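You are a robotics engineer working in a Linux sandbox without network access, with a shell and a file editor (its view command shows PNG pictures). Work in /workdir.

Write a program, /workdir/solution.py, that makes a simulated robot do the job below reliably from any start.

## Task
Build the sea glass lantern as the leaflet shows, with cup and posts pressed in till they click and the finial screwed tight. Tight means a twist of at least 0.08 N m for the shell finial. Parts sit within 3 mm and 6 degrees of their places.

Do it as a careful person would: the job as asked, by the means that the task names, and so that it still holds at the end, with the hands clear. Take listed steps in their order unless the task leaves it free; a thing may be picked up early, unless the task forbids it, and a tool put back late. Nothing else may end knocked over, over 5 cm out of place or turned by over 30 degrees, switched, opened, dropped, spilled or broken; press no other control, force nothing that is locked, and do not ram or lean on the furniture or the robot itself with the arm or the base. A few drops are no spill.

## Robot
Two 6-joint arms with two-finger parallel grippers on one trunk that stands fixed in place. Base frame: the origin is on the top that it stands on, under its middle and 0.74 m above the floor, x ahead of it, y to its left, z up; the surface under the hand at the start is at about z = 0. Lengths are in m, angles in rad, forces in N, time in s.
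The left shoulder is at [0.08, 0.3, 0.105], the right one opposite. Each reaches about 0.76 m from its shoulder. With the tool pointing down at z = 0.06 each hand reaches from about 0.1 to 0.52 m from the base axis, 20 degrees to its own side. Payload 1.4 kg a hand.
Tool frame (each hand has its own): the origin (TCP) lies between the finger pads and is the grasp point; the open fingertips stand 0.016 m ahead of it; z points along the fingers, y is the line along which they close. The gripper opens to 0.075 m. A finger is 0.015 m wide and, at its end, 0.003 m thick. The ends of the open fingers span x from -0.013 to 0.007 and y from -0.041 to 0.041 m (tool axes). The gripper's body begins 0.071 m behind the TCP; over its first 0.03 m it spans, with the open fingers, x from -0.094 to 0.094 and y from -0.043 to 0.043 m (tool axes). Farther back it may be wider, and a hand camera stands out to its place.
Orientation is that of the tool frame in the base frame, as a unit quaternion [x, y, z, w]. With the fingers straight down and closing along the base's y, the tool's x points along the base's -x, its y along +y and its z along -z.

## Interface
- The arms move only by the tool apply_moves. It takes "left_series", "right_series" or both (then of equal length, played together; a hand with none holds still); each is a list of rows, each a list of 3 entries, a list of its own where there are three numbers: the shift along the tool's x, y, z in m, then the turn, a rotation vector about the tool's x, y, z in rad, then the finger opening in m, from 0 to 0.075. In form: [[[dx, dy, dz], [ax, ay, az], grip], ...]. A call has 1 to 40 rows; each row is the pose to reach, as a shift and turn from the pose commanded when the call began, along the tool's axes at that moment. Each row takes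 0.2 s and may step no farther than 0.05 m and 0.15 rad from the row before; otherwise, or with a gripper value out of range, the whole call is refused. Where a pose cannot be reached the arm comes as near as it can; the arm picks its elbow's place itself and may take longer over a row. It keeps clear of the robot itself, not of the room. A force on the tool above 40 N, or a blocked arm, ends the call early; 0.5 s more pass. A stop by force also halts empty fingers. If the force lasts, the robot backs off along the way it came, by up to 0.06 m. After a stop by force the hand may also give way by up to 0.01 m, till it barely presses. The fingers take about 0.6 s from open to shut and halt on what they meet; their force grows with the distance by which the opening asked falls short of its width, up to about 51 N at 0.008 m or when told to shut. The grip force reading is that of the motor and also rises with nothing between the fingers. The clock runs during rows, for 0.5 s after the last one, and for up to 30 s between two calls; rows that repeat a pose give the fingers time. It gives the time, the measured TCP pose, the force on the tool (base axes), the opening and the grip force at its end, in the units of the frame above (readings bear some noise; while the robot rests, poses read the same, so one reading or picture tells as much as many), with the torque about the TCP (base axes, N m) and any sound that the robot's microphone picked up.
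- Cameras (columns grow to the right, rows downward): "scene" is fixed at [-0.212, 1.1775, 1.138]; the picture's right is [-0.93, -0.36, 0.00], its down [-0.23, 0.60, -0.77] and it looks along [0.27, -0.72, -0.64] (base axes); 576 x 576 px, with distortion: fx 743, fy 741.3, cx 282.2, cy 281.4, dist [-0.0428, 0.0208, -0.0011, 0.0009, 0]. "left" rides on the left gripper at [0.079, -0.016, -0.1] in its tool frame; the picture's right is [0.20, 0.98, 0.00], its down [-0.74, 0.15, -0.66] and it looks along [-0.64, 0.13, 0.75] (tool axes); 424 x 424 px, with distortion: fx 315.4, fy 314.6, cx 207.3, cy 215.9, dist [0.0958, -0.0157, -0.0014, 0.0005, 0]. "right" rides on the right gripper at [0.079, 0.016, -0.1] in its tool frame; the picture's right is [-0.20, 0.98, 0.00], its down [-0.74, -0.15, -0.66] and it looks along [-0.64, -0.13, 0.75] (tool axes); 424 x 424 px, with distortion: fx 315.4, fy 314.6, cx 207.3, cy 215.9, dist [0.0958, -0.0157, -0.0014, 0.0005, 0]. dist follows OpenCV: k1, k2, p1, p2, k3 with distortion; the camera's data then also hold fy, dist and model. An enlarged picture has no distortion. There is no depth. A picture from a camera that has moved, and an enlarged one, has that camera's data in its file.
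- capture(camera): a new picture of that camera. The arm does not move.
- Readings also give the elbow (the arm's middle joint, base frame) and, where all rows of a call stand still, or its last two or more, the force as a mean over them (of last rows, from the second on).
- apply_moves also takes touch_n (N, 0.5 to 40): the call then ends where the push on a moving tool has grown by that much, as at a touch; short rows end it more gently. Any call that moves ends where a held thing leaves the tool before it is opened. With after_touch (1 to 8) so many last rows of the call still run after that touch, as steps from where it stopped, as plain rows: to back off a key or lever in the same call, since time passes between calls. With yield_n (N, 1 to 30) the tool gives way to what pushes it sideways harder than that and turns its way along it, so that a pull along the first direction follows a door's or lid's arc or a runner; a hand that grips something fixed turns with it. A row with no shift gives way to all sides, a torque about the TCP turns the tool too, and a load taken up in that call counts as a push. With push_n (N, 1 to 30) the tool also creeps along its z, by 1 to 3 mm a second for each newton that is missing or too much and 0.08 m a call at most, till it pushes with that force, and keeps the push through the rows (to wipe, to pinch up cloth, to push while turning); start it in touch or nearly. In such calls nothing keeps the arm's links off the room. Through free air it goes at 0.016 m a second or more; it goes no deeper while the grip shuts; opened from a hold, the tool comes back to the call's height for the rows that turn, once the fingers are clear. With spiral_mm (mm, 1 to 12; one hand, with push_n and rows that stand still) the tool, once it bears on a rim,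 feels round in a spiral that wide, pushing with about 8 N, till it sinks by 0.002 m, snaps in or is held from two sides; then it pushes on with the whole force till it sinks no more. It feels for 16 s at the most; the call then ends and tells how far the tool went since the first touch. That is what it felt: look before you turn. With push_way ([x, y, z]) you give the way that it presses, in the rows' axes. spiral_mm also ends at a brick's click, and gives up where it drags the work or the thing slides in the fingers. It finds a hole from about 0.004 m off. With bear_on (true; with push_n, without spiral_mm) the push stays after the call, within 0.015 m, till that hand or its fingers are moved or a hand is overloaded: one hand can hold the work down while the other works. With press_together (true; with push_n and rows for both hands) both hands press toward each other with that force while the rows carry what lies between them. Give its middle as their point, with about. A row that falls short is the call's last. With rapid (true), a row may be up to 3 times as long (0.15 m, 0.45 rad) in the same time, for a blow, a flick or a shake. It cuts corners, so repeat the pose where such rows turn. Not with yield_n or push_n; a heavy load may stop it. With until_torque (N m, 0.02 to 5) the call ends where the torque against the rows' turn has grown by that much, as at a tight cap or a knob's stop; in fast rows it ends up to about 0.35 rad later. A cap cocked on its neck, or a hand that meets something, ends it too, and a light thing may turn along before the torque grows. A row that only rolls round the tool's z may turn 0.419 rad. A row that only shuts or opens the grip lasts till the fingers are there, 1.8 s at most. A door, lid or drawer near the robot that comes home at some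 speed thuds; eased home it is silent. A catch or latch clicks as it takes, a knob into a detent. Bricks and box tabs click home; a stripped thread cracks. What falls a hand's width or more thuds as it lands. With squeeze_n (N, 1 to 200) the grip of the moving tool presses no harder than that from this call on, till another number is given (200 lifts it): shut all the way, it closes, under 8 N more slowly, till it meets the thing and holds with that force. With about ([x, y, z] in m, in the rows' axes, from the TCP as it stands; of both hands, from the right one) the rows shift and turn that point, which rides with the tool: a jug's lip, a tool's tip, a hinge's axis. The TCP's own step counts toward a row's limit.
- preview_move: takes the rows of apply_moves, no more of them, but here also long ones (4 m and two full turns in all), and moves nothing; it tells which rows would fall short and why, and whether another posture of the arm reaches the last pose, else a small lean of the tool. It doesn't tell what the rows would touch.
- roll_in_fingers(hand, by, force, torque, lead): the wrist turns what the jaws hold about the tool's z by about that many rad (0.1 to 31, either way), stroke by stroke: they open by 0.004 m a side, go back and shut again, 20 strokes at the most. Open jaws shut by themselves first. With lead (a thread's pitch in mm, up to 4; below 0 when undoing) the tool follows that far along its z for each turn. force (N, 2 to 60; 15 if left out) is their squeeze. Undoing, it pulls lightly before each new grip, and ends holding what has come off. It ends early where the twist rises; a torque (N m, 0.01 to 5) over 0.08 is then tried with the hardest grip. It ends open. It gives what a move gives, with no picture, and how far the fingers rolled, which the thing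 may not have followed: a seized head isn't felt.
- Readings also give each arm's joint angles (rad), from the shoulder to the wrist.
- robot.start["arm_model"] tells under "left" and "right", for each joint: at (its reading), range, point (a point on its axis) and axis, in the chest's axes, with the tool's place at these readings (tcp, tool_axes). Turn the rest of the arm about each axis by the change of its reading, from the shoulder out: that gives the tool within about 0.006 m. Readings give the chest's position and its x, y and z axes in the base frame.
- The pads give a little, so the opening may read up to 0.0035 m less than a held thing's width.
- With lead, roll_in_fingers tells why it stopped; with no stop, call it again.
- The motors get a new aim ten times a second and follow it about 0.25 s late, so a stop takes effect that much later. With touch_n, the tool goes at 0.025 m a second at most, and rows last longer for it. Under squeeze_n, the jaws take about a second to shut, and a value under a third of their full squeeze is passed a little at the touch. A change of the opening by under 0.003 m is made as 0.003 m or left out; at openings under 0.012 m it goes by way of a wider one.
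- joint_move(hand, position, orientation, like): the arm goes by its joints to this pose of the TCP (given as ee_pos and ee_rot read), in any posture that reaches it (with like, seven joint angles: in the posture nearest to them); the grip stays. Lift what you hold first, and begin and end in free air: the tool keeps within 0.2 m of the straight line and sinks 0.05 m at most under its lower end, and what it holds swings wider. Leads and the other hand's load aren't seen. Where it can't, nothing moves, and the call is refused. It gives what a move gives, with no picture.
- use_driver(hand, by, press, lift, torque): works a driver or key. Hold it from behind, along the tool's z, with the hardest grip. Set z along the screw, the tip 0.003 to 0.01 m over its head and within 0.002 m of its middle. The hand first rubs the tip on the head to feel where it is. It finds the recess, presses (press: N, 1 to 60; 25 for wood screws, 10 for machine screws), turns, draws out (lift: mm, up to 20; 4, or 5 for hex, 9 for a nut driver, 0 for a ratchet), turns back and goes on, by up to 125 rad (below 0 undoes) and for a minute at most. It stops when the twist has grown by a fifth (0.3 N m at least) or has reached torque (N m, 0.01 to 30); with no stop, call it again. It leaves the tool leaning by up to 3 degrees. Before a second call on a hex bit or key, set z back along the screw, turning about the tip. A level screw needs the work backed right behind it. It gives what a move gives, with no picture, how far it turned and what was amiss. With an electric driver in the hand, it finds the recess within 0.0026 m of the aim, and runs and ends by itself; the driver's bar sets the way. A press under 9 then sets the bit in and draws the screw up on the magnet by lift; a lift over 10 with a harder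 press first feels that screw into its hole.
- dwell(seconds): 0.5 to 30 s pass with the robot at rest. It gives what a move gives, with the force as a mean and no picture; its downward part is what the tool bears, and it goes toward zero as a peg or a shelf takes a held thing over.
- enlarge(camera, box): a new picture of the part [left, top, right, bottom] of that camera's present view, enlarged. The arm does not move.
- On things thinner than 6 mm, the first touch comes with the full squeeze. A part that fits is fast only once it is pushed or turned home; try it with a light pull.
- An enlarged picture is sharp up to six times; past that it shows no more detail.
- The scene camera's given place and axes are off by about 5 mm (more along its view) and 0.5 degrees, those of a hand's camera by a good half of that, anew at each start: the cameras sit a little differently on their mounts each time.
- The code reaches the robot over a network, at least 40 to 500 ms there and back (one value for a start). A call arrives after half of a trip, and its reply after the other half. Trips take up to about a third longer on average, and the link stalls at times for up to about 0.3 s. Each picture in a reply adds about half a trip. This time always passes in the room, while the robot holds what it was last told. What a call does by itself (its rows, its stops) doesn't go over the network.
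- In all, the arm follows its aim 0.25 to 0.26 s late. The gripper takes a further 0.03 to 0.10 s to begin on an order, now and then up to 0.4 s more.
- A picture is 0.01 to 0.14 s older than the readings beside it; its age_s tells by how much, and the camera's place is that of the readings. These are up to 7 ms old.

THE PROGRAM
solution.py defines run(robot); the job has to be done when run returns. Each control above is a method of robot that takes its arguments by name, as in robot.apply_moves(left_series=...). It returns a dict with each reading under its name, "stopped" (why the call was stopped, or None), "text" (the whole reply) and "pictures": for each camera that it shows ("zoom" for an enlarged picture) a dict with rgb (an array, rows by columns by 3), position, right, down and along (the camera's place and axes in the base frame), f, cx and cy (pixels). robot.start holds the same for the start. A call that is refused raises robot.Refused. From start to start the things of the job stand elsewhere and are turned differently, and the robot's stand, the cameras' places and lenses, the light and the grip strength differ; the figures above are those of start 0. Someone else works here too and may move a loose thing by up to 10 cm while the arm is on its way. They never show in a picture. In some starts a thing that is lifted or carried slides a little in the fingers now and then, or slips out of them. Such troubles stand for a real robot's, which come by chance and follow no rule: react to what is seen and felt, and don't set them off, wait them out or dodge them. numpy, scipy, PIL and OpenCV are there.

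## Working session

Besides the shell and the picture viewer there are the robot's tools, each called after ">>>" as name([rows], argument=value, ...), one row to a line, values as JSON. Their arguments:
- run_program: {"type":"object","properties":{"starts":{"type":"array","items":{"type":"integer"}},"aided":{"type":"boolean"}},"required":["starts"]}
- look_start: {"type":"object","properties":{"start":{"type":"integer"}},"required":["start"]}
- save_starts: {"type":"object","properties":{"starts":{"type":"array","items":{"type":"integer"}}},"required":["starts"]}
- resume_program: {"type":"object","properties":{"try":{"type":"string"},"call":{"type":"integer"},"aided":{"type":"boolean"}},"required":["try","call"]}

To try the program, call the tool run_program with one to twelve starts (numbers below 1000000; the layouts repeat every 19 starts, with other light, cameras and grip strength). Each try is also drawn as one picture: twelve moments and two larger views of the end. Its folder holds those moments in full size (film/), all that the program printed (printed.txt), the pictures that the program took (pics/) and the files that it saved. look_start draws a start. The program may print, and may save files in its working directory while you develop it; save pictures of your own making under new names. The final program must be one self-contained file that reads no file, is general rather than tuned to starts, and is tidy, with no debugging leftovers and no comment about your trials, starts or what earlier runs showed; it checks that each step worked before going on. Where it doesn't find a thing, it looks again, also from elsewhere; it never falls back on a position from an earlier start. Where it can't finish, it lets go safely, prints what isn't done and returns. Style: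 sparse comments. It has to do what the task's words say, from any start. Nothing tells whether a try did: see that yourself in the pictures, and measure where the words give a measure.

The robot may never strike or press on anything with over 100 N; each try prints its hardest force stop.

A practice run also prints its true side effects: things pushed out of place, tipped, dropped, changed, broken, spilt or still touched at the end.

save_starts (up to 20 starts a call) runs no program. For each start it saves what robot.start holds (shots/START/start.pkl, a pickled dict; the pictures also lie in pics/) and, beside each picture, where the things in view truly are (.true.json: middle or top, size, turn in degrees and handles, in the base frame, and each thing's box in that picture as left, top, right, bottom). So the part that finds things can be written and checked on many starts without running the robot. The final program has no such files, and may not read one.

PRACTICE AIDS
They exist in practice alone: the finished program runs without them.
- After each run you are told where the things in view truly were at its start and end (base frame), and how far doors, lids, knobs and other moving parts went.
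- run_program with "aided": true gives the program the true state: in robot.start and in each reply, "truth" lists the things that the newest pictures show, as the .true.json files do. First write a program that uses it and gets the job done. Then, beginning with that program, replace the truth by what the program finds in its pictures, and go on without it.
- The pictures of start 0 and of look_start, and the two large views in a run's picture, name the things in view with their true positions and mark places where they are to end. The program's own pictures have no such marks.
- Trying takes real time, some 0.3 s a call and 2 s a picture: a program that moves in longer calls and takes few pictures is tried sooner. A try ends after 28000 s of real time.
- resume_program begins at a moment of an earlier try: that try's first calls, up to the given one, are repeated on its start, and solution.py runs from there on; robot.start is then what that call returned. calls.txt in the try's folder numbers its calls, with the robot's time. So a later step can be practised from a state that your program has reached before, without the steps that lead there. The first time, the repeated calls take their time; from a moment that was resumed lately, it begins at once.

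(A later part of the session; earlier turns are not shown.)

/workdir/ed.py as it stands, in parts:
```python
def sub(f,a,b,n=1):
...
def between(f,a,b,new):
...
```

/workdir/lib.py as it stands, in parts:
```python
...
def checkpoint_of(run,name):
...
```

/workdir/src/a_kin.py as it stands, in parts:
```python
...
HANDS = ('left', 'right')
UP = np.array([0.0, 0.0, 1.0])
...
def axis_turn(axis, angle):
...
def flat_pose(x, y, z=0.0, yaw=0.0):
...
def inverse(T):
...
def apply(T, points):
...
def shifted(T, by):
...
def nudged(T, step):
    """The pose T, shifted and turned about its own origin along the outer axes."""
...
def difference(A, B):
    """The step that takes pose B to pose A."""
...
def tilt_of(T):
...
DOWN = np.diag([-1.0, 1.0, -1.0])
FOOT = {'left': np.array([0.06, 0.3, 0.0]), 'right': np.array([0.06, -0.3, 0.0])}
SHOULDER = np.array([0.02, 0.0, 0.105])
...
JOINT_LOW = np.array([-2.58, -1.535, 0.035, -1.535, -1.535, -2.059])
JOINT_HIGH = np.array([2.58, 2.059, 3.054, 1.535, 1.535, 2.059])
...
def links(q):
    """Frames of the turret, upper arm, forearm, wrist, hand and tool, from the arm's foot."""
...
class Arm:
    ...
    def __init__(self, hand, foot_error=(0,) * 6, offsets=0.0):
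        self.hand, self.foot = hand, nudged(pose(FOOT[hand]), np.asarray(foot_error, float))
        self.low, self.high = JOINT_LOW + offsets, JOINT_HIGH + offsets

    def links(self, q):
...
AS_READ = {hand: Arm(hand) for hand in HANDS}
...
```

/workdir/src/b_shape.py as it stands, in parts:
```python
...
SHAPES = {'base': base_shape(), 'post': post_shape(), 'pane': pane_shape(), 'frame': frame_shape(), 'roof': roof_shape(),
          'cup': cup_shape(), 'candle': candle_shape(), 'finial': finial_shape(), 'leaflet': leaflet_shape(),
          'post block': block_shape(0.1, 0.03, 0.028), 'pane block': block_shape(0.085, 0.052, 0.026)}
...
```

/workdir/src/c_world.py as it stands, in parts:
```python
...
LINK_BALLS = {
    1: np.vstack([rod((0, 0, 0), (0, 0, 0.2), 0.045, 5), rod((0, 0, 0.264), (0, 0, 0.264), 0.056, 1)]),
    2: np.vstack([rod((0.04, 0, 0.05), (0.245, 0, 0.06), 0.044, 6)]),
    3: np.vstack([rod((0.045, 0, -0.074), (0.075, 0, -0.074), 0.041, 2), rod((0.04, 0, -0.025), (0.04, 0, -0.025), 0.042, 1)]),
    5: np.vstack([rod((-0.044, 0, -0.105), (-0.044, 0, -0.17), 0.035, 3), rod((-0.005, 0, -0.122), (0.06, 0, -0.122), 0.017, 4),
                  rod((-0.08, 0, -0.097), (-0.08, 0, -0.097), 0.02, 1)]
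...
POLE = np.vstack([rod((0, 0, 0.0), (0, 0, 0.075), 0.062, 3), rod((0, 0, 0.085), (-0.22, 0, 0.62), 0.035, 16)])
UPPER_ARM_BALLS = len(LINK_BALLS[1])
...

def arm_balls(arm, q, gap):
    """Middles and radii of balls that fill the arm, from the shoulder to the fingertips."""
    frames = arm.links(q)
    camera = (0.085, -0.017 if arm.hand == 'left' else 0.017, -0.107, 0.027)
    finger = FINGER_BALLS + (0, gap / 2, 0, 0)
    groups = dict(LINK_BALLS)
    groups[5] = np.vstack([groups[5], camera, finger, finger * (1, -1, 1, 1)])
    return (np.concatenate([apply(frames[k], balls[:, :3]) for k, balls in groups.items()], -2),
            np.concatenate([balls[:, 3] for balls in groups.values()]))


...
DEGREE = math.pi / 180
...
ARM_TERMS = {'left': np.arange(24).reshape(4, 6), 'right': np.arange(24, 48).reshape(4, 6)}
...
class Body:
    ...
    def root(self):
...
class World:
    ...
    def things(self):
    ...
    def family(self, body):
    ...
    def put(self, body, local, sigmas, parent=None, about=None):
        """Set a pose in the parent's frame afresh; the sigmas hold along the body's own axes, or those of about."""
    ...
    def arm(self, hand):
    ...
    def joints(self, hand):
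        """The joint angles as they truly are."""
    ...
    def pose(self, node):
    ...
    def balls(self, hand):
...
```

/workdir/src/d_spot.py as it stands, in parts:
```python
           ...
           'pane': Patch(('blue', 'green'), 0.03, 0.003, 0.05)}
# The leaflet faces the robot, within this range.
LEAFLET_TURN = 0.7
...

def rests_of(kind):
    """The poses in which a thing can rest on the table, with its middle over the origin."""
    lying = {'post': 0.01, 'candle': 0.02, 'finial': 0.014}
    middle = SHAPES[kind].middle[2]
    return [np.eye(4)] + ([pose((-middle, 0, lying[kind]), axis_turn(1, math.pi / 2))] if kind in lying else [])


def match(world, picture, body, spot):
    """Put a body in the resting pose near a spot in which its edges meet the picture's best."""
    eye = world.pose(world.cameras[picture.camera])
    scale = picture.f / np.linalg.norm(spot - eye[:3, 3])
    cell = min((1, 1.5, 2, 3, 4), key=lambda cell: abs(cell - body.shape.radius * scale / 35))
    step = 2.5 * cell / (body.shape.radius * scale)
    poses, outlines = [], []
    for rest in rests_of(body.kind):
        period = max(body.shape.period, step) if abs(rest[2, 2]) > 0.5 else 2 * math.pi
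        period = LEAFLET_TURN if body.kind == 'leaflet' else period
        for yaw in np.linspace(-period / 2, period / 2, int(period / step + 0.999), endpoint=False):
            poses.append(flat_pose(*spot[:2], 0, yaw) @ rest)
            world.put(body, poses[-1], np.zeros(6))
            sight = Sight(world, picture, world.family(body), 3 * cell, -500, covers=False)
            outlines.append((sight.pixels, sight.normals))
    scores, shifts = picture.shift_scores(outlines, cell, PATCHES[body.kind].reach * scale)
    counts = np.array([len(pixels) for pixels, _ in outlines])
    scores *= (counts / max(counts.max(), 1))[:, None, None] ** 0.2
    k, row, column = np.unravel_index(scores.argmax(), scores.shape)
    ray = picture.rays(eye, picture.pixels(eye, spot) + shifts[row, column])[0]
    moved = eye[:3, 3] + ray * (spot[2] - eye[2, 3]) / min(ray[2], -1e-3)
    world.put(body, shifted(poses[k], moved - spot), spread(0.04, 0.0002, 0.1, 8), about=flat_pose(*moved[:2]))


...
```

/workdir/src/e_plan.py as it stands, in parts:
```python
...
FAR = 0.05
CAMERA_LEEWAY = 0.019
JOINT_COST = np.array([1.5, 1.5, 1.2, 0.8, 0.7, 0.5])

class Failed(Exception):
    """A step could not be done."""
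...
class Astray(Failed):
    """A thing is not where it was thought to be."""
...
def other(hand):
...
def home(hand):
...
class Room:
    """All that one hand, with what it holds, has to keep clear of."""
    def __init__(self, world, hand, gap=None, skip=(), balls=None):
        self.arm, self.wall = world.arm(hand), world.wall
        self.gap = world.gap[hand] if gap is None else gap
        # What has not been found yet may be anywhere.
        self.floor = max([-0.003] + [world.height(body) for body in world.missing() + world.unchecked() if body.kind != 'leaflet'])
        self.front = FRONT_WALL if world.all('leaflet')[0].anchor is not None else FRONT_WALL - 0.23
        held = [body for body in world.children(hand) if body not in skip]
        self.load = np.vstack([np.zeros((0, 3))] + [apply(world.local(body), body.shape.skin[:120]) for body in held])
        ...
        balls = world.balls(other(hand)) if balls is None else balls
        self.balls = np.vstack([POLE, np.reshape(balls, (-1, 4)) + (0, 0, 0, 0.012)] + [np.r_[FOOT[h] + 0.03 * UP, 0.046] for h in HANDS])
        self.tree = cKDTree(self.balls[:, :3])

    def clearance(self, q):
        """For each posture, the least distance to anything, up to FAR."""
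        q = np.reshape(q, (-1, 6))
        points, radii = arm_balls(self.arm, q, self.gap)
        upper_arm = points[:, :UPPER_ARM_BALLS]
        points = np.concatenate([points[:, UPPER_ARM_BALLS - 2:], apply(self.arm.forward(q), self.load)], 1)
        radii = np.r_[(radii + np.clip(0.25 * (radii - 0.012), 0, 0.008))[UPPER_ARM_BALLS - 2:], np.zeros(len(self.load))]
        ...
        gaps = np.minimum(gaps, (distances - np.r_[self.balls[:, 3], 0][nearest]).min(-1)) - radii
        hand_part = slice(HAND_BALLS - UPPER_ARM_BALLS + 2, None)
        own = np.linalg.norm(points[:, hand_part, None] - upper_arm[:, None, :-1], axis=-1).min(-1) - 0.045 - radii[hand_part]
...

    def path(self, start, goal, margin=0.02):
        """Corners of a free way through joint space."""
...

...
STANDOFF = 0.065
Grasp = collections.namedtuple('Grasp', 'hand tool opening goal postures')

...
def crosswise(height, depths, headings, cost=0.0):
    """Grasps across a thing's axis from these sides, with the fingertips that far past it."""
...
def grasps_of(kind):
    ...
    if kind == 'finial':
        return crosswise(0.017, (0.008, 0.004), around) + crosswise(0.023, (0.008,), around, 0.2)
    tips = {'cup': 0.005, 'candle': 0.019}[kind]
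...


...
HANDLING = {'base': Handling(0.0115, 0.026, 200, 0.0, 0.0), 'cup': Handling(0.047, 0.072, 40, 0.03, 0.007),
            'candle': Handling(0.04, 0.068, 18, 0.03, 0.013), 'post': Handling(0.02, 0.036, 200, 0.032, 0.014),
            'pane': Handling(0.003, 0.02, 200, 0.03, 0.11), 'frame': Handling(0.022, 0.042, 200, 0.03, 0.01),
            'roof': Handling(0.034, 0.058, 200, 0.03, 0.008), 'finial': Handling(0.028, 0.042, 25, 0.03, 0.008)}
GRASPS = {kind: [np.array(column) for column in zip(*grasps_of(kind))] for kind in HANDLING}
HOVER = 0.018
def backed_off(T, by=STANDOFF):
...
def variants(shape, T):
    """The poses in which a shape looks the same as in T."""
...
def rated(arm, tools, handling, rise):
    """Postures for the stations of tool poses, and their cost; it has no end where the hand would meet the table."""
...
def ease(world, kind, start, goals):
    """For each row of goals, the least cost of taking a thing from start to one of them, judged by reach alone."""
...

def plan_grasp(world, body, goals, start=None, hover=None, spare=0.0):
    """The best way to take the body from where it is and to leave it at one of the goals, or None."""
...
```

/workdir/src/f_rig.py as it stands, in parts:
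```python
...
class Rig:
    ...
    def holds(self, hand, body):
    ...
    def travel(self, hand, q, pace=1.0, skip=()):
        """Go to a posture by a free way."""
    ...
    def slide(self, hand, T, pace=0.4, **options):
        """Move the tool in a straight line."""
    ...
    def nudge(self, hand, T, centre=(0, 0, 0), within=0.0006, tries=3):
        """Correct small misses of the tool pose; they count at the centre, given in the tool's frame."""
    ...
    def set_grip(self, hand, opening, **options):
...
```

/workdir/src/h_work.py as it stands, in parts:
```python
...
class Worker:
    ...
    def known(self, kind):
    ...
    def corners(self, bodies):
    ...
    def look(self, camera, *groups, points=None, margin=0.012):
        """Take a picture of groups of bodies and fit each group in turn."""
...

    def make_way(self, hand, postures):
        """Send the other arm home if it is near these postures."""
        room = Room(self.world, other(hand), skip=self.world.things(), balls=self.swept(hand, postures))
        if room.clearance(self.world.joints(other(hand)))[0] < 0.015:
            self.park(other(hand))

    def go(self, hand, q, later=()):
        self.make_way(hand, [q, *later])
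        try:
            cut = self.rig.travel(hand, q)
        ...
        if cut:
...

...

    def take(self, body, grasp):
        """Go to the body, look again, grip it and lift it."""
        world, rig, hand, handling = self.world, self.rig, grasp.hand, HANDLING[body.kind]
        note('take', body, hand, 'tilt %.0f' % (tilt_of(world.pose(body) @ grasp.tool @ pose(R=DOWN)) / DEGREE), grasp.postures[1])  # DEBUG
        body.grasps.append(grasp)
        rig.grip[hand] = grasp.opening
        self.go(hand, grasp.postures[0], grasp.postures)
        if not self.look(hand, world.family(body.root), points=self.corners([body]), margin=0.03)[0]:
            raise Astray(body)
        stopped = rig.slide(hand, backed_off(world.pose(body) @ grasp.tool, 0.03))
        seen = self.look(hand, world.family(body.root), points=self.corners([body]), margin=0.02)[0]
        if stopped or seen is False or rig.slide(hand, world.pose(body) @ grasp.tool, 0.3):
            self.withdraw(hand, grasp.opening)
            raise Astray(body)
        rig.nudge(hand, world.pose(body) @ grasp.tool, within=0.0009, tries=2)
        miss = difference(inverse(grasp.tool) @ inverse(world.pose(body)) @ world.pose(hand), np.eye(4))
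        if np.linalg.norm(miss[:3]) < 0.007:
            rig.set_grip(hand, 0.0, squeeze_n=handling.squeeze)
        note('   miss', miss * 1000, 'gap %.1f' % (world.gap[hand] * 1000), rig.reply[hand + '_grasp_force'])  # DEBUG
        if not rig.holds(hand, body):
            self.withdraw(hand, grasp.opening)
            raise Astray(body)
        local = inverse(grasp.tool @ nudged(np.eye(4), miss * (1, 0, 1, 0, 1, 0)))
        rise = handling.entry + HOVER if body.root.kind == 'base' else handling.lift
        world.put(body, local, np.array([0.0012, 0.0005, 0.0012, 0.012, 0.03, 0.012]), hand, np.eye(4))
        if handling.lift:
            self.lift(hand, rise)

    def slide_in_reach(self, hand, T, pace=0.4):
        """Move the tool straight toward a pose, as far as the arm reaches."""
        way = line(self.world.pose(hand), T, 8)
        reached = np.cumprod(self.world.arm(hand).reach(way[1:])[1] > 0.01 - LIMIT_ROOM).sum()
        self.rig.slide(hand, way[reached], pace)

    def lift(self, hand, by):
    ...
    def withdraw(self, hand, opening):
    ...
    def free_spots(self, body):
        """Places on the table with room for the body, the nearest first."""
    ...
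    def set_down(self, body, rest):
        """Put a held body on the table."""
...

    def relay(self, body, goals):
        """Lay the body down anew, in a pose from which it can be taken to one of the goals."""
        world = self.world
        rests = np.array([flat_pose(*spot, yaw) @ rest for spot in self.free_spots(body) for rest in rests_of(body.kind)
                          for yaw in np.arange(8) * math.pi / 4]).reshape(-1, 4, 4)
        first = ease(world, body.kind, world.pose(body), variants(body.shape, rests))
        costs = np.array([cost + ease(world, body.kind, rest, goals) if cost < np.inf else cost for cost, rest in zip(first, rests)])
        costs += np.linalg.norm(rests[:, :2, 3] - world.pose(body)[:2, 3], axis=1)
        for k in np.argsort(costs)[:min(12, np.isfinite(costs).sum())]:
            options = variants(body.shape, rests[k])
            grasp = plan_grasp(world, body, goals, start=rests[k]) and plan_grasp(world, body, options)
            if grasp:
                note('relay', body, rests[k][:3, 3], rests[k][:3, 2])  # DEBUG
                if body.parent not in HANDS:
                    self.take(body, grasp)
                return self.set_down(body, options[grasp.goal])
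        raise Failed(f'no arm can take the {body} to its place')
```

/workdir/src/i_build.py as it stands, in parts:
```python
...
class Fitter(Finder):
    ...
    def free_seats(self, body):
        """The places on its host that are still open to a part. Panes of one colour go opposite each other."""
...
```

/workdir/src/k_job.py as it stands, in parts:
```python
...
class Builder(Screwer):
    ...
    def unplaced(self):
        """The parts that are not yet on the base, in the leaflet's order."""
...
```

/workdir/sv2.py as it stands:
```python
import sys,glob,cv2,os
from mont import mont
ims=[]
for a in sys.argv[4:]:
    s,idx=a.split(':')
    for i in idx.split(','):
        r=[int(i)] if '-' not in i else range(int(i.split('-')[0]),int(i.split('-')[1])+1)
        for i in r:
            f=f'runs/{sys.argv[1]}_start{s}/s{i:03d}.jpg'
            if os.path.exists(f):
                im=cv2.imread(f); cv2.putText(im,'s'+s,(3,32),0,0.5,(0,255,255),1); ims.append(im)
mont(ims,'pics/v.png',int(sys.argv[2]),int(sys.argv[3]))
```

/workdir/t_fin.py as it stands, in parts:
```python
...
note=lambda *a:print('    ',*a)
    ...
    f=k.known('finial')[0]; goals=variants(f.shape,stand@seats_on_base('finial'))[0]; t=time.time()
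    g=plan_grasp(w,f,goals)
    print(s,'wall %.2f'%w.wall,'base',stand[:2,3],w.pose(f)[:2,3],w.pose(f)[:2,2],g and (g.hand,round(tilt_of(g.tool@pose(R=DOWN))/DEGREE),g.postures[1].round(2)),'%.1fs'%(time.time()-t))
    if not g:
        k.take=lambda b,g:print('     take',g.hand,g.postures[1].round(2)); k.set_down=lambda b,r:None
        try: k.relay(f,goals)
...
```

```bash
cd /workdir && cat ed.py && python3 - <<'EOF'
from ed import *
sub('b_shape',"""def arm_balls(arm, q, gap):""","""# The controller will not let these balls on the right hand touch these rounded boxes (middle, half size, rounding).
GUARD_FINGER = np.array([(5, 3, 9, 17), (-15, 2, 1, 20), (1, 7, -31, 24), (-39, 4, -36, 29), (-76, 10, -62, 33), (-3, 14, -61, 28)]) / 1000
GUARD_PALM = np.array([(-76, 20, -77, 36), (-76, -20, -77, 36), (-12, 24, -75, 34), (-12, -24, -75, 34), (-42, 0, -115, 46),
                       (-48, 0, -173, 46), (84, 20, -110, 29), (77, 16, -130, 21), (31, 11, -118, 21)]) / 1000
GUARD_UPPER_ARM = (((-0.002, 0, 0.018), (0, 0, 0.02), 0.033), ((0.005, 0, 0.12), (0.009, 0.007, 0.1), 0.007))
GUARD_FOOT = ((0, 0, 0.016), (0.011, 0.08, 0.029), 0.015)


def guard_balls(hand, gap):
    finger = GUARD_FINGER + (0, gap / 2, 0, 0)
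    return np.vstack([finger, finger * (1, -1, 1, 1), GUARD_PALM * (1, 1 if hand == 'right' else -1, 1, 1)])


def box_distance(points, middle, half, rounding):
    beyond = np.abs(points - middle) - half
    return np.linalg.norm(np.maximum(beyond, 0), axis=-1) + np.minimum(beyond.max(-1), 0) - rounding


def guard_distance(hand, readings, balls):
    frames = AS_READ[hand].links(readings)
    points = apply(frames[5], balls[:, :3])
    gaps = [box_distance(apply(inverse(frames[1]), points), *part) for part in GUARD_UPPER_ARM]
    gaps += [box_distance(points - foot, *GUARD_FOOT) for foot in FOOT.values()]
    return (np.min(gaps, 0) - balls[:, 3]).min(1)


def arm_balls(arm, q, gap):""")
sub('a_kin',"self.low, self.high = JOINT_LOW + offsets, JOINT_HIGH + offsets","self.offsets, self.low, self.high = offsets, JOINT_LOW + offsets, JOINT_HIGH + offsets")
sub('e_plan',"CAMERA_LEEWAY = 0.019\n","")
sub('e_plan',"""        self.balls = np.vstack([POLE, np.reshape(balls, (-1, 4)) + (0, 0, 0, 0.012)] + [np.r_[FOOT[h] + 0.03 * UP, 0.046] for h in HANDS])
""","""        self.balls = np.vstack([POLE, np.reshape(balls, (-1, 4)) + (0, 0, 0, 0.012), np.r_[FOOT[other(hand)] + SHOULDER[2] * UP, 0.055]])
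        self.guard = np.vstack([guard_balls(hand, self.gap) + (0, 0, 0, 0.005), np.c_[self.load, np.full(len(self.load), 0.015)]])
""")
sub('e_plan',"        upper_arm = points[:, :UPPER_ARM_BALLS]\n","")
between('e_plan',"        hand_part = slice(","    def path(","""        return np.minimum(np.minimum(gaps.min(1), guard_distance(self.arm.hand, q - self.arm.offsets, self.guard)), FAR)

""")
EOF
sed -n '/def clearance/,/def path/p' src/e_plan.py; grep -n "HAND_BALLS" src/[a-m]*.py
```

```text
def sub(f,a,b,n=1):
    f='/workdir/src/'+f+'.py'; s=open(f).read(); assert s.count(a)>=1,(f,a); open(f,'w').write(s.replace(a,b) if n==0 else s.replace(a,b,n))
def between(f,a,b,new):
    f='/workdir/src/'+f+'.py'; s=open(f).read(); i=s.index(a); j=s.index(b,i) if b else len(s); open(f,'w').write(s[:i]+new+s[j:])
    def clearance(self, q):
        """For each posture, the least distance to anything, up to FAR."""
        q = np.reshape(q, (-1, 6))
        points, radii = arm_balls(self.arm, q, self.gap)
        upper_arm = points[:, :UPPER_ARM_BALLS]
        points = np.concatenate([points[:, UPPER_ARM_BALLS - 2:], apply(self.arm.forward(q), self.load)], 1)
        radii = np.r_[(radii + np.clip(0.25 * (radii - 0.012), 0, 0.008))[UPPER_ARM_BALLS - 2:], np.zeros(len(self.load))]
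        gaps = np.minimum(np.minimum(points[..., 2] - self.floor, self.front - points[..., 0]), points[..., 1] - self.wall)
        for shape, back in self.things:
            near = np.linalg.norm(points - apply(inverse(back), shape.middle), axis=-1) < shape.radius + radii + FAR
            if near.any():
                gaps[near] = np.minimum(gaps[near], shape.distance(apply(back, points[near])))
        distances, nearest = self.tree.query(points, 4, distance_upper_bound=0.15)
        gaps = np.minimum(gaps, (distances - np.r_[self.balls[:, 3], 0][nearest]).min(-1)) - radii
        hand_part = slice(HAND_BALLS - UPPER_ARM_BALLS + 2, None)
        own = np.linalg.norm(points[:, hand_part, None] - upper_arm[:, None, :-1], axis=-1).min(-1) - 0.045 - radii[hand_part]
        own[:, len(LINK_BALLS[5])] += CAMERA_LEEWAY
        return np.minimum(np.minimum(gaps.min(1), own.min(1)), FAR)

    def path(self, start, goal, margin=0.02):
src/c_world.py:41:HAND_BALLS = UPPER_ARM_BALLS + len(LINK_BALLS[2]) + len(LINK_BALLS[3])
src/e_plan.py:78:        hand_part = slice(HAND_BALLS - UPPER_ARM_BALLS + 2, None)Traceback (most recent call last):
  File "<stdin>", line 2, in <module>
  File "/workdir/ed.py", line 2, in sub
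    f='/workdir/src/'+f+'.py'; s=open(f).read(); assert s.count(a)>=1,(f,a); open(f,'w').write(s.replace(a,b) if n==0 else s.replace(a,b,n))
                                                        ^^^^^^^^^^^^^
AssertionError: ('/workdir/src/b_shape.py', 'def arm_balls(arm, q, gap):')
```

```bash
cd /workdir && python3 sv2.py 024 3 400 52:142,163,257
```

```text
(no output)
```

View /workdir/pics/v.png

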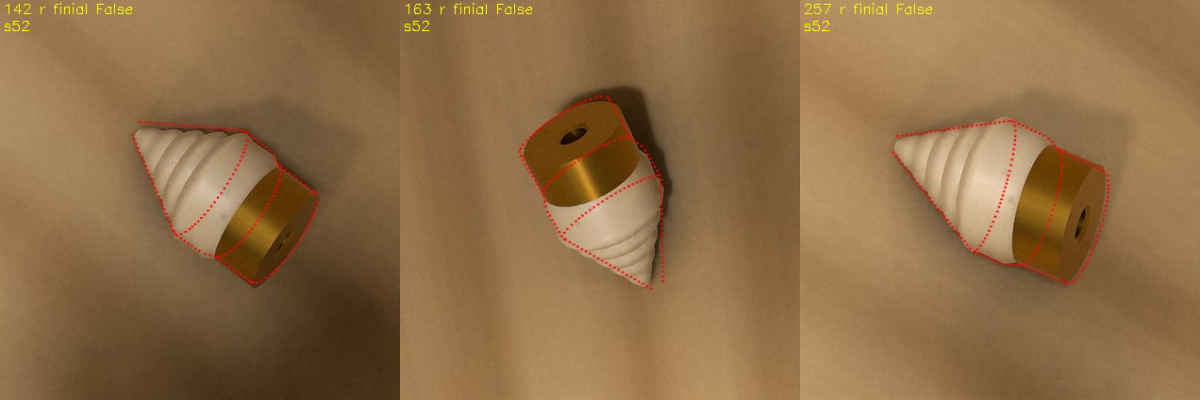

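```bash
cd /workdir && python3 - <<'EOF'
from ed import *
sub('c_world',"""def arm_balls(arm, q, gap):""","""# The controller will not let these balls on the right hand touch these rounded boxes (middle, half size, rounding).
GUARD_FINGER = np.array([(5, 3, 9, 17), (-15, 2, 1, 20), (1, 7, -31, 24), (-39, 4, -36, 29), (-76, 10, -62, 33), (-3, 14, -61, 28)]) / 1000
GUARD_PALM = np.array([(-76, 20, -77, 36), (-76, -20, -77, 36), (-12, 24, -75, 34), (-12, -24, -75, 34), (-42, 0, -115, 46),
                       (-48, 0, -173, 46), (84, 20, -110, 29), (77, 16, -130, 21), (31, 11, -118, 21)]) / 1000
GUARD_UPPER_ARM = (((-0.002, 0, 0.018), (0, 0, 0.02), 0.033), ((0.005, 0, 0.12), (0.009, 0.007, 0.1), 0.007))
GUARD_FOOT = ((0, 0, 0.016), (0.011, 0.08, 0.029), 0.015)


def guard_balls(hand, gap):
    finger = GUARD_FINGER + (0, gap / 2, 0, 0)
    return np.vstack([finger, finger * (1, -1, 1, 1), GUARD_PALM * (1, 1 if hand == 'right' else -1, 1, 1)])


def box_distance(points, middle, half, rounding):
    beyond = np.abs(points - middle) - half
    return np.linalg.norm(np.maximum(beyond, 0), axis=-1) + np.minimum(beyond.max(-1), 0) - rounding


def guard_distance(hand, readings, balls):
    frames = AS_READ[hand].links(readings)
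    points = apply(frames[5], balls[:, :3])
    gaps = [box_distance(apply(inverse(frames[1]), points), *part) for part in GUARD_UPPER_ARM]
    gaps += [box_distance(points - foot, *GUARD_FOOT) for foot in FOOT.values()]
    return (np.min(gaps, 0) - balls[:, 3]).min(1)


def arm_balls(arm, q, gap):""")
sub('c_world',"HAND_BALLS = UPPER_ARM_BALLS + len(LINK_BALLS[2]) + len(LINK_BALLS[3])\n","")
sub('a_kin',"self.low, self.high = JOINT_LOW + offsets, JOINT_HIGH + offsets","self.offsets, self.low, self.high = offsets, JOINT_LOW + offsets, JOINT_HIGH + offsets")
sub('e_plan',"CAMERA_LEEWAY = 0.019\n","")
sub('e_plan',"""        self.balls = np.vstack([POLE, np.reshape(balls, (-1, 4)) + (0, 0, 0, 0.012)] + [np.r_[FOOT[h] + 0.03 * UP, 0.046] for h in HANDS])
""","""        self.balls = np.vstack([POLE, np.reshape(balls, (-1, 4)) + (0, 0, 0, 0.012), np.r_[FOOT[other(hand)] + SHOULDER[2] * UP, 0.055]])
        self.guard = np.vstack([guard_balls(hand, self.gap) + (0, 0, 0, 0.005), np.c_[self.load, np.full(len(self.load), 0.015)]])
""")
sub('e_plan',"        upper_arm = points[:, :UPPER_ARM_BALLS]\n","")
between('e_plan',"        hand_part = slice(","    def path(","""        return np.minimum(np.minimum(gaps.min(1), guard_distance(self.arm.hand, q - self.arm.offsets, self.guard)), FAR)

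""")
between('d_spot',"def rests_of(","def match(",'''def rests_of(kind):
    """The poses in which a thing can rest on the table, with its middle over the origin."""
    shape, rests = SHAPES[kind], []
    for tilt in (0,) + LYING.get(kind, ()):
        R = axis_turn(1, tilt * DEGREE)
        rests.append(pose((*-(R @ shape.middle)[:2], -(shape.corners @ R[2]).min()), R))
    return rests


''')
sub('d_spot',"# The leaflet faces","# The tilts in degrees at which things can lie, besides standing.\nLYING = {'post': (90,), 'candle': (90,), 'finial': (90, 119.6)}\n# The leaflet faces")
sub('d_spot',"if abs(rest[2, 2]) > 0.5 else","if abs(rest[2, 2]) > 0.99 else")
EOF
echo "HAND_BALLS = UPPER_ARM_BALLS + len(LINK_BALLS[2]) + len(LINK_BALLS[3])" >> lib.py
python3 - <<'EOF'
exec(open('/workdir/lib.py').read())
for k in SHAPES: print(k,[ (r[:3,3]*1000).round(2) for r in rests_of(k)])
EOF
```

```text
base [array([-0., -0., -0.])]
post [array([-0., -0., -0.]), array([-62.,  -0.,  10.])]
pane [array([-0., -0., -0.])]
frame [array([ 0.,  0., -0.])]
roof [array([-0., -0., -0.])]
cup [array([-0., -0., -0.])]
candle [array([-0. , -0. , -0.8]), array([-25.,  -0.,  20.])]
finial [array([-0., -0., -0.]), array([-22. ,  -0. ,  13.8]), array([-19.13,  -0.  ,  22.96])]
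leaflet [array([-0., -0., -0.])]
post block [array([-0., -0., -0.])]
pane block [array([-0., -0., -0.])]
```

```bash
cd /workdir && python3 - <<'EOF'
from ed import *
sub('d_spot',"""    shape, rests = SHAPES[kind], []
    for tilt in (0,) + LYING.get(kind, ()):""","""    shape, rests = SHAPES[kind], [np.eye(4)]
    for tilt in LYING.get(kind, ()):""")
sub('e_plan',"'hand tool opening goal postures')","'hand tool skew goal postures')")
sub('e_plan',"crosswise(0.017, (0.008, 0.004), around) + crosswise(0.023, (0.008,), around, 0.2)","crosswise(0.017, (0.008, 0.004), around) + crosswise(0.023, (0.008,), around, 0.2) + crosswise(0.008, (0.008,), around, 0.5)")
between('e_plan',"def plan_grasp(",None,'''def skewed(shape, T, by):
    """The pose T, turned about the upright through the shape's middle."""
    middle = apply(T, shape.middle)
    return pose(middle, axis_turn(2, by)) @ shifted(T, -middle)


def plan_grasp(world, body, goals, start=None, hover=None, spare=0.0):
    """The best way to take the body from where it is and to leave it at one of the goals, or None."""
    held = body.parent in HANDS and start is None
    start = world.pose(body) if start is None else start
    # The closing fingers swing a light thing that lies on its side into line with them.
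    skews = (0.0, 0.15, -0.15, 0.3, -0.3) if body.kind == 'finial' and tilt_of(start) > 1 and not held else (0.0,)
    return next(filter(None, (best_grasp(world, body, goals, start, held, skew, hover, spare) for skew in skews)), None)


def best_grasp(world, body, goals, start, held, skew, hover, spare):
    handling = HANDLING[body.kind]
    tools, costs = (inverse(world.local(body))[None], 0) if held else GRASPS[body.kind]
    options, found = [], {}
    for hand in [body.parent] if held else HANDS:
        arm = world.arm(hand)
        picks, cost = rated(arm, skewed(body.shape, start, skew) @ tools, handling, handling.lift)
        cost = np.zeros(1) if held else costs + cost
        for tried in body.grasps:
            cost += 0.3 * (hand == tried.hand) * (np.linalg.norm(tools[:, :3, :3] - tried.tool[:3, :3], axis=(1, 2)) < 0.5)
        good = np.flatnonzero(np.isfinite(cost))
        if not held:
            good = good[guard_distance(hand, picks[good, 1] - arm.offsets, guard_balls(hand, handling.opening)) > 0]
        places, more = rated(arm, goals @ tools[good, None], handling, handling.entry + HOVER if hover is None else hover)
        cost = cost[good, None] + more
        options += [(cost[i, j], hand, good[i], j, picks[good[i]], places[i, j]) for i, j in np.argwhere(np.isfinite(cost))]
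    rooms = {hand: Room(world, hand, handling.opening, [body], ()) for hand in HANDS}

    def tightness(key, hand, q, spare=0.0):
        if key not in found:
            clear = rooms[hand].clearance(np.vstack([np.linspace(q[0], q[1], 4), q[2]])).min() - spare
            found[key] = np.inf if clear < (0.0015 if body.kind != 'base' else -0.009) else 60 * max(0.006 - clear, 0)
        return found[key]

    best, best_cost = None, np.inf
    for cost, hand, i, j, pick, place in sorted(options, key=lambda option: option[0]):
        if cost >= best_cost or len(found) > 600:
            break
        cost += 0 if held else tightness((hand, i), hand, pick)
        cost += tightness((hand, i, j), hand, place, spare) if cost < best_cost else 0
        if cost < best_cost:
            best, best_cost = Grasp(hand, tools[i], skew, j, place if held else pick), cost
    return best
''')
between('h_work',"    def take(self","    def slide_in_reach",'''    def take(self, body, grasp):
        """Go to the body, look again, grip it and lift it."""
        world, rig, hand, handling = self.world, self.rig, grasp.hand, HANDLING[body.kind]

        def target():
            return skewed(body.shape, world.pose(body), grasp.skew) @ grasp.tool

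        note('take', body, hand, 'tilt %.0f' % (tilt_of(target() @ pose(R=DOWN)) / DEGREE), grasp.postures[1], grasp.skew or '')  # DEBUG
        body.grasps.append(grasp)
        rig.grip[hand] = handling.opening
        self.go(hand, grasp.postures[0], grasp.postures)
        if not self.look(hand, world.family(body.root), points=self.corners([body]), margin=0.03)[0]:
            raise Astray(body)
        stopped = rig.slide(hand, backed_off(target(), 0.03))
        seen = self.look(hand, world.family(body.root), points=self.corners([body]), margin=0.02)[0]
        if stopped or seen is False or rig.slide(hand, target(), 0.3):
            self.withdraw(hand, handling.opening)
            raise Astray(body)
        rig.nudge(hand, target(), within=0.0009, tries=2)
        miss = difference(inverse(target()) @ world.pose(hand), np.eye(4))
        if np.linalg.norm(miss[:3]) < 0.007:
            rig.set_grip(hand, 0.0, squeeze_n=handling.squeeze)
        note('   miss', miss * 1000, 'gap %.1f' % (world.gap[hand] * 1000), rig.reply[hand + '_grasp_force'])  # DEBUG
        if not rig.holds(hand, body):
            self.withdraw(hand, handling.opening)
            raise Astray(body)
        local = inverse(grasp.tool @ nudged(np.eye(4), miss * (1, 0, 1, 0, 1, 0)))
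        rise = handling.entry + HOVER if body.root.kind == 'base' else handling.lift
        world.put(body, local, np.array([0.0012, 0.0005, 0.0012, 0.012, 0.03, 0.012]) * (1 + 5 * abs(grasp.skew)), hand, np.eye(4))
        if handling.lift:
            self.lift(hand, rise)

''')
between('h_work',"    def relay(self",None,'''    def relay(self, body, goals):
        """Lay the body down anew, in a pose from which it can be taken to one of the goals."""
        world = self.world
        rests = np.array([flat_pose(*spot, yaw) @ rest for spot in self.free_spots(body) for rest in rests_of(body.kind)[:2]
                          for yaw in np.arange(8) * math.pi / 4]).reshape(-1, 4, 4)
        costs = np.linalg.norm(rests[:, :2, 3] - world.pose(body)[:2, 3], axis=1) + [ease(world, body.kind, rest, goals) for rest in rests]
        rests = rests[np.argsort(costs)[:np.isfinite(costs).sum()]]
        for first in range(0, len(rests), 6):
            good = [rest for rest in rests[first:first + 6] if plan_grasp(world, body, goals, start=rest)]
            options = variants(body.shape, np.reshape(good, (-1, 4, 4))).reshape(-1, 4, 4)
            grasp = good and plan_grasp(world, body, options)
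            if grasp:
                note('relay', body, options[grasp.goal][:3, 3], options[grasp.goal][:3, 2])  # DEBUG
                if body.parent not in HANDS:
                    self.take(body, grasp)
                return self.set_down(body, options[grasp.goal])
        raise Failed(f'no arm can take the {body} to its place')
''')
between('h_work',"    def make_way(self","    def go(self",'''    def make_way(self, hand, postures):
        """If the other arm is near these postures, send it home, or farther aside."""
        world, idle, swept = self.world, other(hand), self.swept(hand, postures)
        if Room(world, idle, skip=world.things(), balls=swept).clearance(world.joints(idle))[0] < 0.015:
            outward = 1 if idle == 'left' else -1
            berths = home(idle) + [(outward * swing, -rise, 0, 0, 0, 0) for rise in (0, 0.3, 0.6) for swing in (0, 0.4, 0.8, 1.2)]
            self.rig.travel(idle, berths[np.minimum(Room(world, idle, balls=swept).clearance(berths), 0.025).argmax()])

''')
EOF
sed -i "s/^    g=plan_grasp(w,f,goals)/    g=plan_grasp(w,f,goals)/; s/g.postures\[1\].round(2)),'%.1fs'/g.postures[1].round(2),g.skew),'%.1fs'/; s/print('     take',g.hand,g.postures\[1\].round(2))/print('     take',g.hand,g.postures[1].round(2),g.skew)/" t_fin.py; grep -n "grasp.opening" src/[a-m]*.py; time OMP_NUM_THREADS=1 python3 t_fin.py 2>&1 | cut -c1-200
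```

```text
0 wall -0.58 base [0.213 0.05 ] [ 0.4467 -0.1087] [-0.2588 -0.9659] ('right', 50, array([ 0.1 ,  0.43,  2.07,  0.37,  0.65, -2.03]), 0.0) 0.0s
1 wall -0.58 base [ 0.331 -0.098] [ 0.3086 -0.454 ] [ 0.2924 -0.9563] None 0.4s
     relay finial [ 0.2844 -0.3556  0.0138] [0.7071 0.7071 0.    ]
     take right [-0.62  0.21  2.02  0.79 -0.11 -0.65] 0.0
     2.7s
2 wall -0.58 base [ 0.203 -0.104] [ 0.3109 -0.3211] [0.2756 0.9613] ('right', 60, array([ 0.38,  0.41,  1.98,  1.1 , -0.4 ,  0.84]), 0.0) 0.0s
3 wall -0.58 base [ 0.184 -0.022] [ 0.3027 -0.2302] [-0.4848  0.8746] ('right', 80, array([ 0.65, -0.27,  2.55,  0.61, -0.17,  1.58]), 0.15) 0.4s
4 wall -0.58 base [ 0.248  -0.0619] [ 0.4727 -0.4869] [0.1045 0.9945] ('right', 70, array([-0.16,  0.69,  1.43,  1.01, -0.35,  1.63]), 0.0) 0.0s
5 wall -0.58 base [ 0.248 -0.052] [ 0.2433 -0.5073] [-0.9703  0.2419] ('right', 55, array([-1.38, -0.33,  2.82,  0.23,  0.5 , -1.89]), 0.15) 0.1s
6 wall -0.48 base [0.252 0.06 ] [ 0.5776 -0.304 ] [-0.5736  0.8192] None 0.2s
     relay finial [ 0.42   -0.402   0.0138] [0. 1. 0.]
     take right [-0.06  0.78  1.18  0.88  0.02 -0.93] 0.0
     2.5s
7 wall -0.58 base [ 0.1805 -0.04  ] [ 0.3765 -0.1839] [-0.9336  0.3584] None 0.3s
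     relay finial [ 0.38 -0.18  0.  ] [0. 0. 1.]
     take left [-1.16  0.93  1.01  0.79  0.67  0.95] 0.3
     1.7s
8 wall -0.58 base [ 0.335 -0.05 ] [ 0.1329 -0.1953] [-0.9063  0.4226] None 0.1s
     relay finial [ 0.1644 -0.1644  0.0138] [ 0.7071 -0.7071  0.    ]
     take right [ 0.58 -0.29  2.55  1.01  0.14 -0.86] 0.15
     1.2s
9 wall -0.58 base [ 0.284 -0.154] [ 0.5812 -0.4781] [0.9903 0.1392] None 0.1s
     relay finial [ 0.2444 -0.3956  0.0138] [0.7071 0.7071 0.    ]
     take right [-0.36  0.96  0.88  0.84  0.24  0.44] 0.0
     3.1s
10 wall -0.48 base [0.3239 0.034 ] [ 0.2644 -0.2457] [-0.1564  0.9877] ('right', 75, array([ 0.7 ,  0.07,  2.27,  0.95, -0.22,  1.01]), 0.0) 0.1s
11 missing ['candle']
11 wall -0.48 base [0.366 0.029] [ 0.1099 -0.2339] [ 0.9613 -0.2756] ('right', 60, array([ 0.14,  0.04,  2.48,  1.12,  0.21, -0.37]), 0.0) 0.0s
12 wall -0.58 base [ 0.331  -0.0404] [ 0.2828 -0.3564] [ 0.6018 -0.7986] ('right', 75, array([-0.46,  0.35,  1.93,  1.11,  0.11, -0.46]), 0.0) 0.0s
13 wall -0.48 base [0.271 0.022] [ 0.5483 -0.2852] [ 0.9848 -0.1736] None 0.1s
     relay finial [ 0.42   -0.318   0.0138] [-0. -1.  0.]
     take right [-0.07  0.88  1.02  0.96  0.22 -0.17] 0.0
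     3.0s
14 wall -0.58 base [ 0.347 -0.046] [ 0.5646 -0.3866] [-0.7071  0.7071] None 0.1s
     relay finial [ 0.549  -0.393   0.0138] [0. 1. 0.]
     take right [-0.25  0.81  1.12  0.93  0.13 -0.58] 0.0
     3.4s
15 wall -0.58 base [ 0.323 -0.076] [ 0.2781 -0.4481] [-0.6428 -0.766 ] ('right', 80, array([-0.94, -0.22,  2.51,  0.58,  0.15, -1.63]), -0.3) 0.8s
16 wall -0.48 base [0.257 0.028] [ 0.1537 -0.3716] [0.9205 0.3907] ('right', 65, array([-0.1 ,  0.08,  2.37,  1.1 , -0.2 ,  0.46]), 0.0) 0.0s
17 wall -0.58 base [ 0.3169 -0.102 ] [ 0.1595 -0.4069] [-0.0698  0.9976] ('right', 65, array([ 0.17, -0.39,  2.72,  1.  , -0.4 ,  1.13]), -0.3) 0.2s
18 wall -0.48 base [0.322 0.038] [ 0.1247 -0.3096] [0.9205 0.3907] ('right', 55, array([0.19, 0.24, 2.34, 1.23, 0.  , 0.44]), 0.15) 0.0s
real	0m46.035s
user	0m42.716s
sys	0m1.461s
```

```bash
cd /workdir && python3 - <<'EOF'
from ed import *
between('e_plan',"def plan_grasp(","    handling = HANDLING[body.kind]\n    tools, costs = (inverse",'''def plan_grasp(world, body, goals, start=None, hover=None, spare=0.0, skew=0.0):
    """The best way to take the body from where it is and to leave it at one of the goals, or None."""
    held = body.parent in HANDS and start is None
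    start = world.pose(body) if start is None else start
''')
between('h_work',"        rests = rests[np.argsort(costs)","            if grasp:\n                note('relay'",'''        rests = rests[np.argsort(costs)[:np.isfinite(costs).sum()]]
        # The closing fingers swing the light finial into line with them, so a tight spot may be reached askew.
        skews = (0.0, 0.15, -0.15, 0.3, -0.3) if body.kind == 'finial' else (0.0,)
        for skew, first in itertools.product(skews, range(0, len(rests), 6)):
            good = [rest for rest in rests[first:first + 6] if plan_grasp(world, body, goals, start=rest)]
            options = variants(body.shape, np.reshape(good, (-1, 4, 4))).reshape(-1, 4, 4)
            grasp = good and plan_grasp(world, body, options, skew=skew)
''')
EOF
time OMP_NUM_THREADS=1 python3 t_fin.py 1 3 5 7 8 15 17 18 2>&1 | cut -c1-200
cat > t_ck.py <<'EOF'
exec(open('lib.py').read())
for run in sys.argv[1:]:
    name=sorted(glob.glob(f'runs/{run}/ck_trouble*'),key=lambda f:int(re.findall(r'\d+',f)[-1]))
    for n in name:
        k=checkpoint_of(run,os.path.basename(n)[3:-4]); w=k.world
        if k.unplaced()[0].kind=='finial' and k.known('finial'): break
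    f=k.known('finial')[0]; goals=w.pose(k.known('roof')[0])@k.free_seats(f); t=time.time()
    print(run,w.pose(f)[:3,3],w.x[ARM_TERMS['right'][0]],w.x[ARM_TERMS['left'][0]]); f.grasps=[]
    g=plan_grasp(w,f,goals); print(g and (g.hand,g.postures[1]))
    def take(b,g):
        print('     take',g.hand,g.postures[1].round(2),g.skew,Room(w,g.hand,0.042,[f],()).clearance(g.postures))
        k.rig.travel=lambda h,q:(print('   aside',h,q),w.q.__setitem__(h,q))
        k.make_way(g.hand,g.postures); print(Room(w,g.hand,0.042,[f]).clearance(g.postures))
    k.take=take; k.set_down=lambda b,r:None
    if not g: k.relay(f,goals)
    print('%.1f'%(time.time()-t))
EOF
OMP_NUM_THREADS=1 python3 t_ck.py 024_start56 024_start46
```

```text
1 wall -0.58 base [ 0.331 -0.098] [ 0.3086 -0.454 ] [ 0.2924 -0.9563] None 0.1s
     relay finial [ 0.2844 -0.3556  0.0138] [0.7071 0.7071 0.    ]
     take right [-0.62  0.21  2.02  0.79 -0.11 -0.65] 0.0
     1.4s
3 wall -0.58 base [ 0.184 -0.022] [ 0.3027 -0.2302] [-0.4848  0.8746] None 0.2s
     relay finial [ 0.3    -0.242   0.0138] [0. 1. 0.]
     take right [ 0.46 -0.01  2.25  0.91  0.09  1.61] 0.0
     1.5s
5 wall -0.58 base [ 0.248 -0.052] [ 0.2433 -0.5073] [-0.9703  0.2419] None 0.0s
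     relay finial [ 0.222 -0.502  0.   ] [0. 0. 1.]
     take right [-1.03 -0.51  2.8   0.12  0.37  0.76] 0.0
     1.0s
7 wall -0.58 base [ 0.1805 -0.04  ] [ 0.3765 -0.1839] [-0.9336  0.3584] None 0.0s
     relay finial [ 0.38   -0.202   0.0138] [0. 1. 0.]
     take right [ 0.25  0.54  1.62  1.14  0.1  -0.61] 0.0
     1.6s
8 wall -0.58 base [ 0.335 -0.05 ] [ 0.1329 -0.1953] [-0.9063  0.4226] None 0.0s
     relay finial [ 0.1644 -0.1644  0.0138] [ 0.7071 -0.7071  0.    ]
     take right [ 0.58 -0.29  2.55  1.01  0.14 -0.86] 0.15
     9.7s
15 wall -0.58 base [ 0.323 -0.076] [ 0.2781 -0.4481] [-0.6428 -0.766 ] None 0.1s
     relay finial [ 0.3244 -0.3956  0.0138] [0.7071 0.7071 0.    ]
     take right [-0.71  0.05  2.19  0.91 -0.18 -1.56] 0.0
     1.6s
17 wall -0.58 base [ 0.3169 -0.102 ] [ 0.1595 -0.4069] [-0.0698  0.9976] None 0.0s
     relay finial [ 0.22   -0.402   0.0138] [0. 1. 0.]
     take right [-0.72 -0.59  2.64  0.91 -0.19 -0.76] 0.0
     1.0s
18 wall -0.48 base [0.322 0.038] [ 0.1247 -0.3096] [0.9205 0.3907] None 0.0s
     relay finial [ 0.2044 -0.3956  0.0138] [0.7071 0.7071 0.    ]
     take right [0.19 0.24 2.34 1.23 0.   0.44] 0.15
     7.5s
024_start56 [ 0.1246 -0.3112  0.014 ] [-0.0066  0.0085 -0.0054  0.031   0.0237  0.0069] [-0.0043  0.0043 -0.0066 -0.0085  0.0293 -0.002 ]
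None
   8 relay finial [ 0.2044 -0.2356  0.0138] [0.7071 0.7071 0.    ]
     take left [-1.22  1.13  0.77  0.87 -0.56  1.8 ] 0.15 [0.0452 0.0026 0.0175]
   aside right [-0.4    -0.6094  1.7619  1.2391  0.      0.    ]
[ 0.0281 -0.0164 -0.0043]
9.0
024_start46 [ 0.1306 -0.1956  0.014 ] [-0.0035  0.0005 -0.0031 -0.0071  0.009  -0.0064] [ 0.0009  0.0095 -0.0117  0.0285 -0.0227 -0.0262]
None
  17 relay finial [ 0.1644 -0.1644  0.0138] [ 0.7071 -0.7071  0.    ]
     take right [ 0.65 -0.37  2.56  1.01  0.08 -0.94] 0.15 [0.0202 0.003  0.0035]
[0.0202 0.003  0.0035]
8.7
real	0m37.903s
user	0m35.922s
sys	0m0.887s
```

```bash
cd /workdir && sed -i 's/SHOULDER\[2\] \* UP, 0.055\]/SHOULDER[2] * UP, 0.067]/' src/e_plan.py && OMP_NUM_THREADS=1 python3 t_ck.py 024_start56; grep -nE "verify|TROUBLE|inspect|RECOVER" runs/024_start46/log.txt | sed -n 1,40p | cut -c1-150
```

```text
024_start56 [ 0.1246 -0.3112  0.014 ] [-0.0066  0.0085 -0.0054  0.031   0.0237  0.0069] [-0.0043  0.0043 -0.0066 -0.0085  0.0293 -0.002 ]
None
  20 relay finial [ 0.2044 -0.3956  0.0138] [0.7071 0.7071 0.    ]
     take right [ 0.3   0.21  2.38  1.23 -0.02  0.48] 0.3 [0.0288 0.0025 0.0087]
[0.0288 0.0025 0.0087]
20.5
96: 172    verify [-0.14 -0.14  0.77 -1.36  0.71  2.07]
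118: 208    verify [-0.81  0.2  -0.12  0.82  3.54 -0.28]
142: 247    verify [-0.18  0.23  1.55 -0.88  1.34 -0.54]
177: 316    verify [ 0.02 -0.64  0.2   0.94 -0.41  2.86]
202: 356    verify [ 0.28  0.56  1.44  7.16 -9.18 26.29]
262: 450    verify [ 0.47 -0.82  0.61 -1.25 -2.76 -2.98]
296: 512    verify [-0.3   0.37  0.2  10.04  6.97 -1.49]
327: 573    verify [-0.15 -0.04 -0.28  8.49 32.54 -8.36]
367: 639    verify [-0.19  0.32 -3.34 -0.45  2.77  4.28]
404: 696    verify [-1.43  0.9   0.83 13.39 43.53 11.32]
405: 696 TROUBLE the pane was not where it should be
407: 696 RECOVER pane base [ 0.38 -0.05  0.03]
410: 704    inspect pane [(True, True), (True, None)]
431: 744    verify [ 0.3   0.36  0.92  1.53 -1.08  0.41]
453: 792    verify [-0.59 -0.59  1.27 -0.98 -7.83  3.26]
459: 799 TROUBLE the finial was not where it should be
461: 799 RECOVER finial None [ 0.13 -0.2   0.01]
472: 818 TROUBLE the finial was not where it should be
474: 818 RECOVER finial None [ 0.13 -0.2   0.01]
487: 837 TROUBLE the finial was not where it should be
489: 837 RECOVER finial None [ 0.13 -0.2   0.01]
499: 854 TROUBLE the right arm was stopped on its way
506: 868 TROUBLE the finial was not where it should be
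508: 868 RECOVER finial None [ 0.13 -0.2   0.01]
521: 888 TROUBLE the finial was not where it should be
523: 888 RECOVER finial None [ 0.13 -0.2   0.01]
535: 909 TROUBLE the finial was not where it should be
```

```bash
cd /workdir && for s in 48 55; do n=$(grep -n "TROUBLE the pane" runs/024_start$s/log.txt | head -1 | cut -d: -f1); sed -n "$((n-12)),$((n+9))p" runs/024_start$s/log.txt | cut -c1-130; echo; done
```

```text
 582    down to 93.0 [ 1.02  0.09 92.22  1.12  3.17  7.85] [0.6, 4.7, 3.2]
 584    down to 88.0 [ 0.31 -0.52 88.17 -0.43  3.34 -1.03] [3.1, 4.6, 2.4]
 588    down to 66.1 [ 0.39 -0.49 60.99 -9.77  7.32 -0.78] [2.0, 4.2, 2.2]
 591    down to 44.1 [-0.4  -0.34 39.45 -9.24  7.44 -2.81] [3.5, 5.3, 1.0]
 595    down to 22.0 [  0.95  -1.14  18.65 -11.14   7.33  -5.7 ] [0.9, 4.3, 1.1]
 598    down to 0.0 [ 0.88 -0.19  0.83 -5.14  1.02 -0.34] [1.0, 4.6, 3.2]
 600    seated [ 0.19  0.52  0.93  7.43 -5.57  0.02] [2.2, 3.9, 2.6]
 604    see 105 right base 0.95 n1015 s15 OK
 604    see 105 right pane 0.95 n19 s0 NO
 605    see 106 scene base 0.97 n612 s36 OK
 605    see 106 scene pane 1.00 n28 s1 OK
 605    verify [ -3.09  -1.5   -1.54   2.98 -54.55  20.5 ]
 605 TROUBLE the pane was not where it should be
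 605 CHECKPOINT trouble344 call 344
 605 RECOVER pane base [0.32 0.08 0.02]
 608    see 107 left base 0.91 n789 s5 OK
 612    see 108 right base 0.95 n604 s11 OK
 612    inspect pane [(True, True), (True, True)]
 612 take pane left tilt 37 [-0.83  0.05  1.92  0.8   0.51  0.95]
 619    see 109 left base 0.91 n822 s21 OK
 621    see 110 left base 0.91 n788 s7 OK
 624    miss [-0.87  0.19 -1.31 -1.5  -0.28  1.7 ] gap 2.2 60.1

 663    down to 98.0 [ 0.03 -0.51 98.31 -4.26  0.35  0.33] [3.8, 0.2, 1.3]
 665    down to 93.0 [-0.43  0.45 90.83 -2.18  4.45  2.29] [3.6, 1.0, 1.0]
 667    down to 88.0 [ 0.05 -0.33 87.41  3.06 -1.14 -4.04] [4.0, 1.6, 2.6]
 671    down to 65.6 [-0.49  0.64 63.31 -0.72  4.51 -1.15] [3.4, -0.7, 1.7]
 674    down to 43.7 [-0.65 -0.11 42.17 -4.2   4.23  4.64] [2.2, 1.0, 1.0]
 677    down to 21.9 [-0.57  0.34 21.54  0.13  0.68  0.54] [2.8, 0.4, 1.1]
 680    down to 0.0 [-0.99  0.11  0.71 -1.44  3.19  4.1 ] [0.2, -1.1, 3.3]
 682    seated [-0.79  0.38  0.64  0.26  1.41  3.18] [2.5, -1.0, 4.5]
 686    see 162 right base 0.98 n478 s17 OK
 687    see 163 scene base 0.97 n1024 s41 OK
 687    see 163 scene pane 0.94 n62 s2 OK
 687    verify [  1.81   3.54  -0.39 -12.96  -9.54  -3.29]
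 687 TROUBLE the pane was not where it should be
 687 CHECKPOINT trouble423 call 423
 687 RECOVER pane base [ 0.37 -0.1   0.03]
 690    see 164 right base 0.96 n694 s11 OK
 692    see 165 left base 0.94 n1018 s4 OK
 692    inspect pane [(True, True), (True, True)]
 692 take pane right tilt 40 [0.4  0.18 1.79 0.77 0.6  0.92]
 695    see 166 right base 0.96 n533 s4 OK
 697    see 167 right base 0.94 n470 s2 OK
 700    miss [0.34 0.57 1.13 1.27 0.58 3.4 ] gap 2.2 56.0
```

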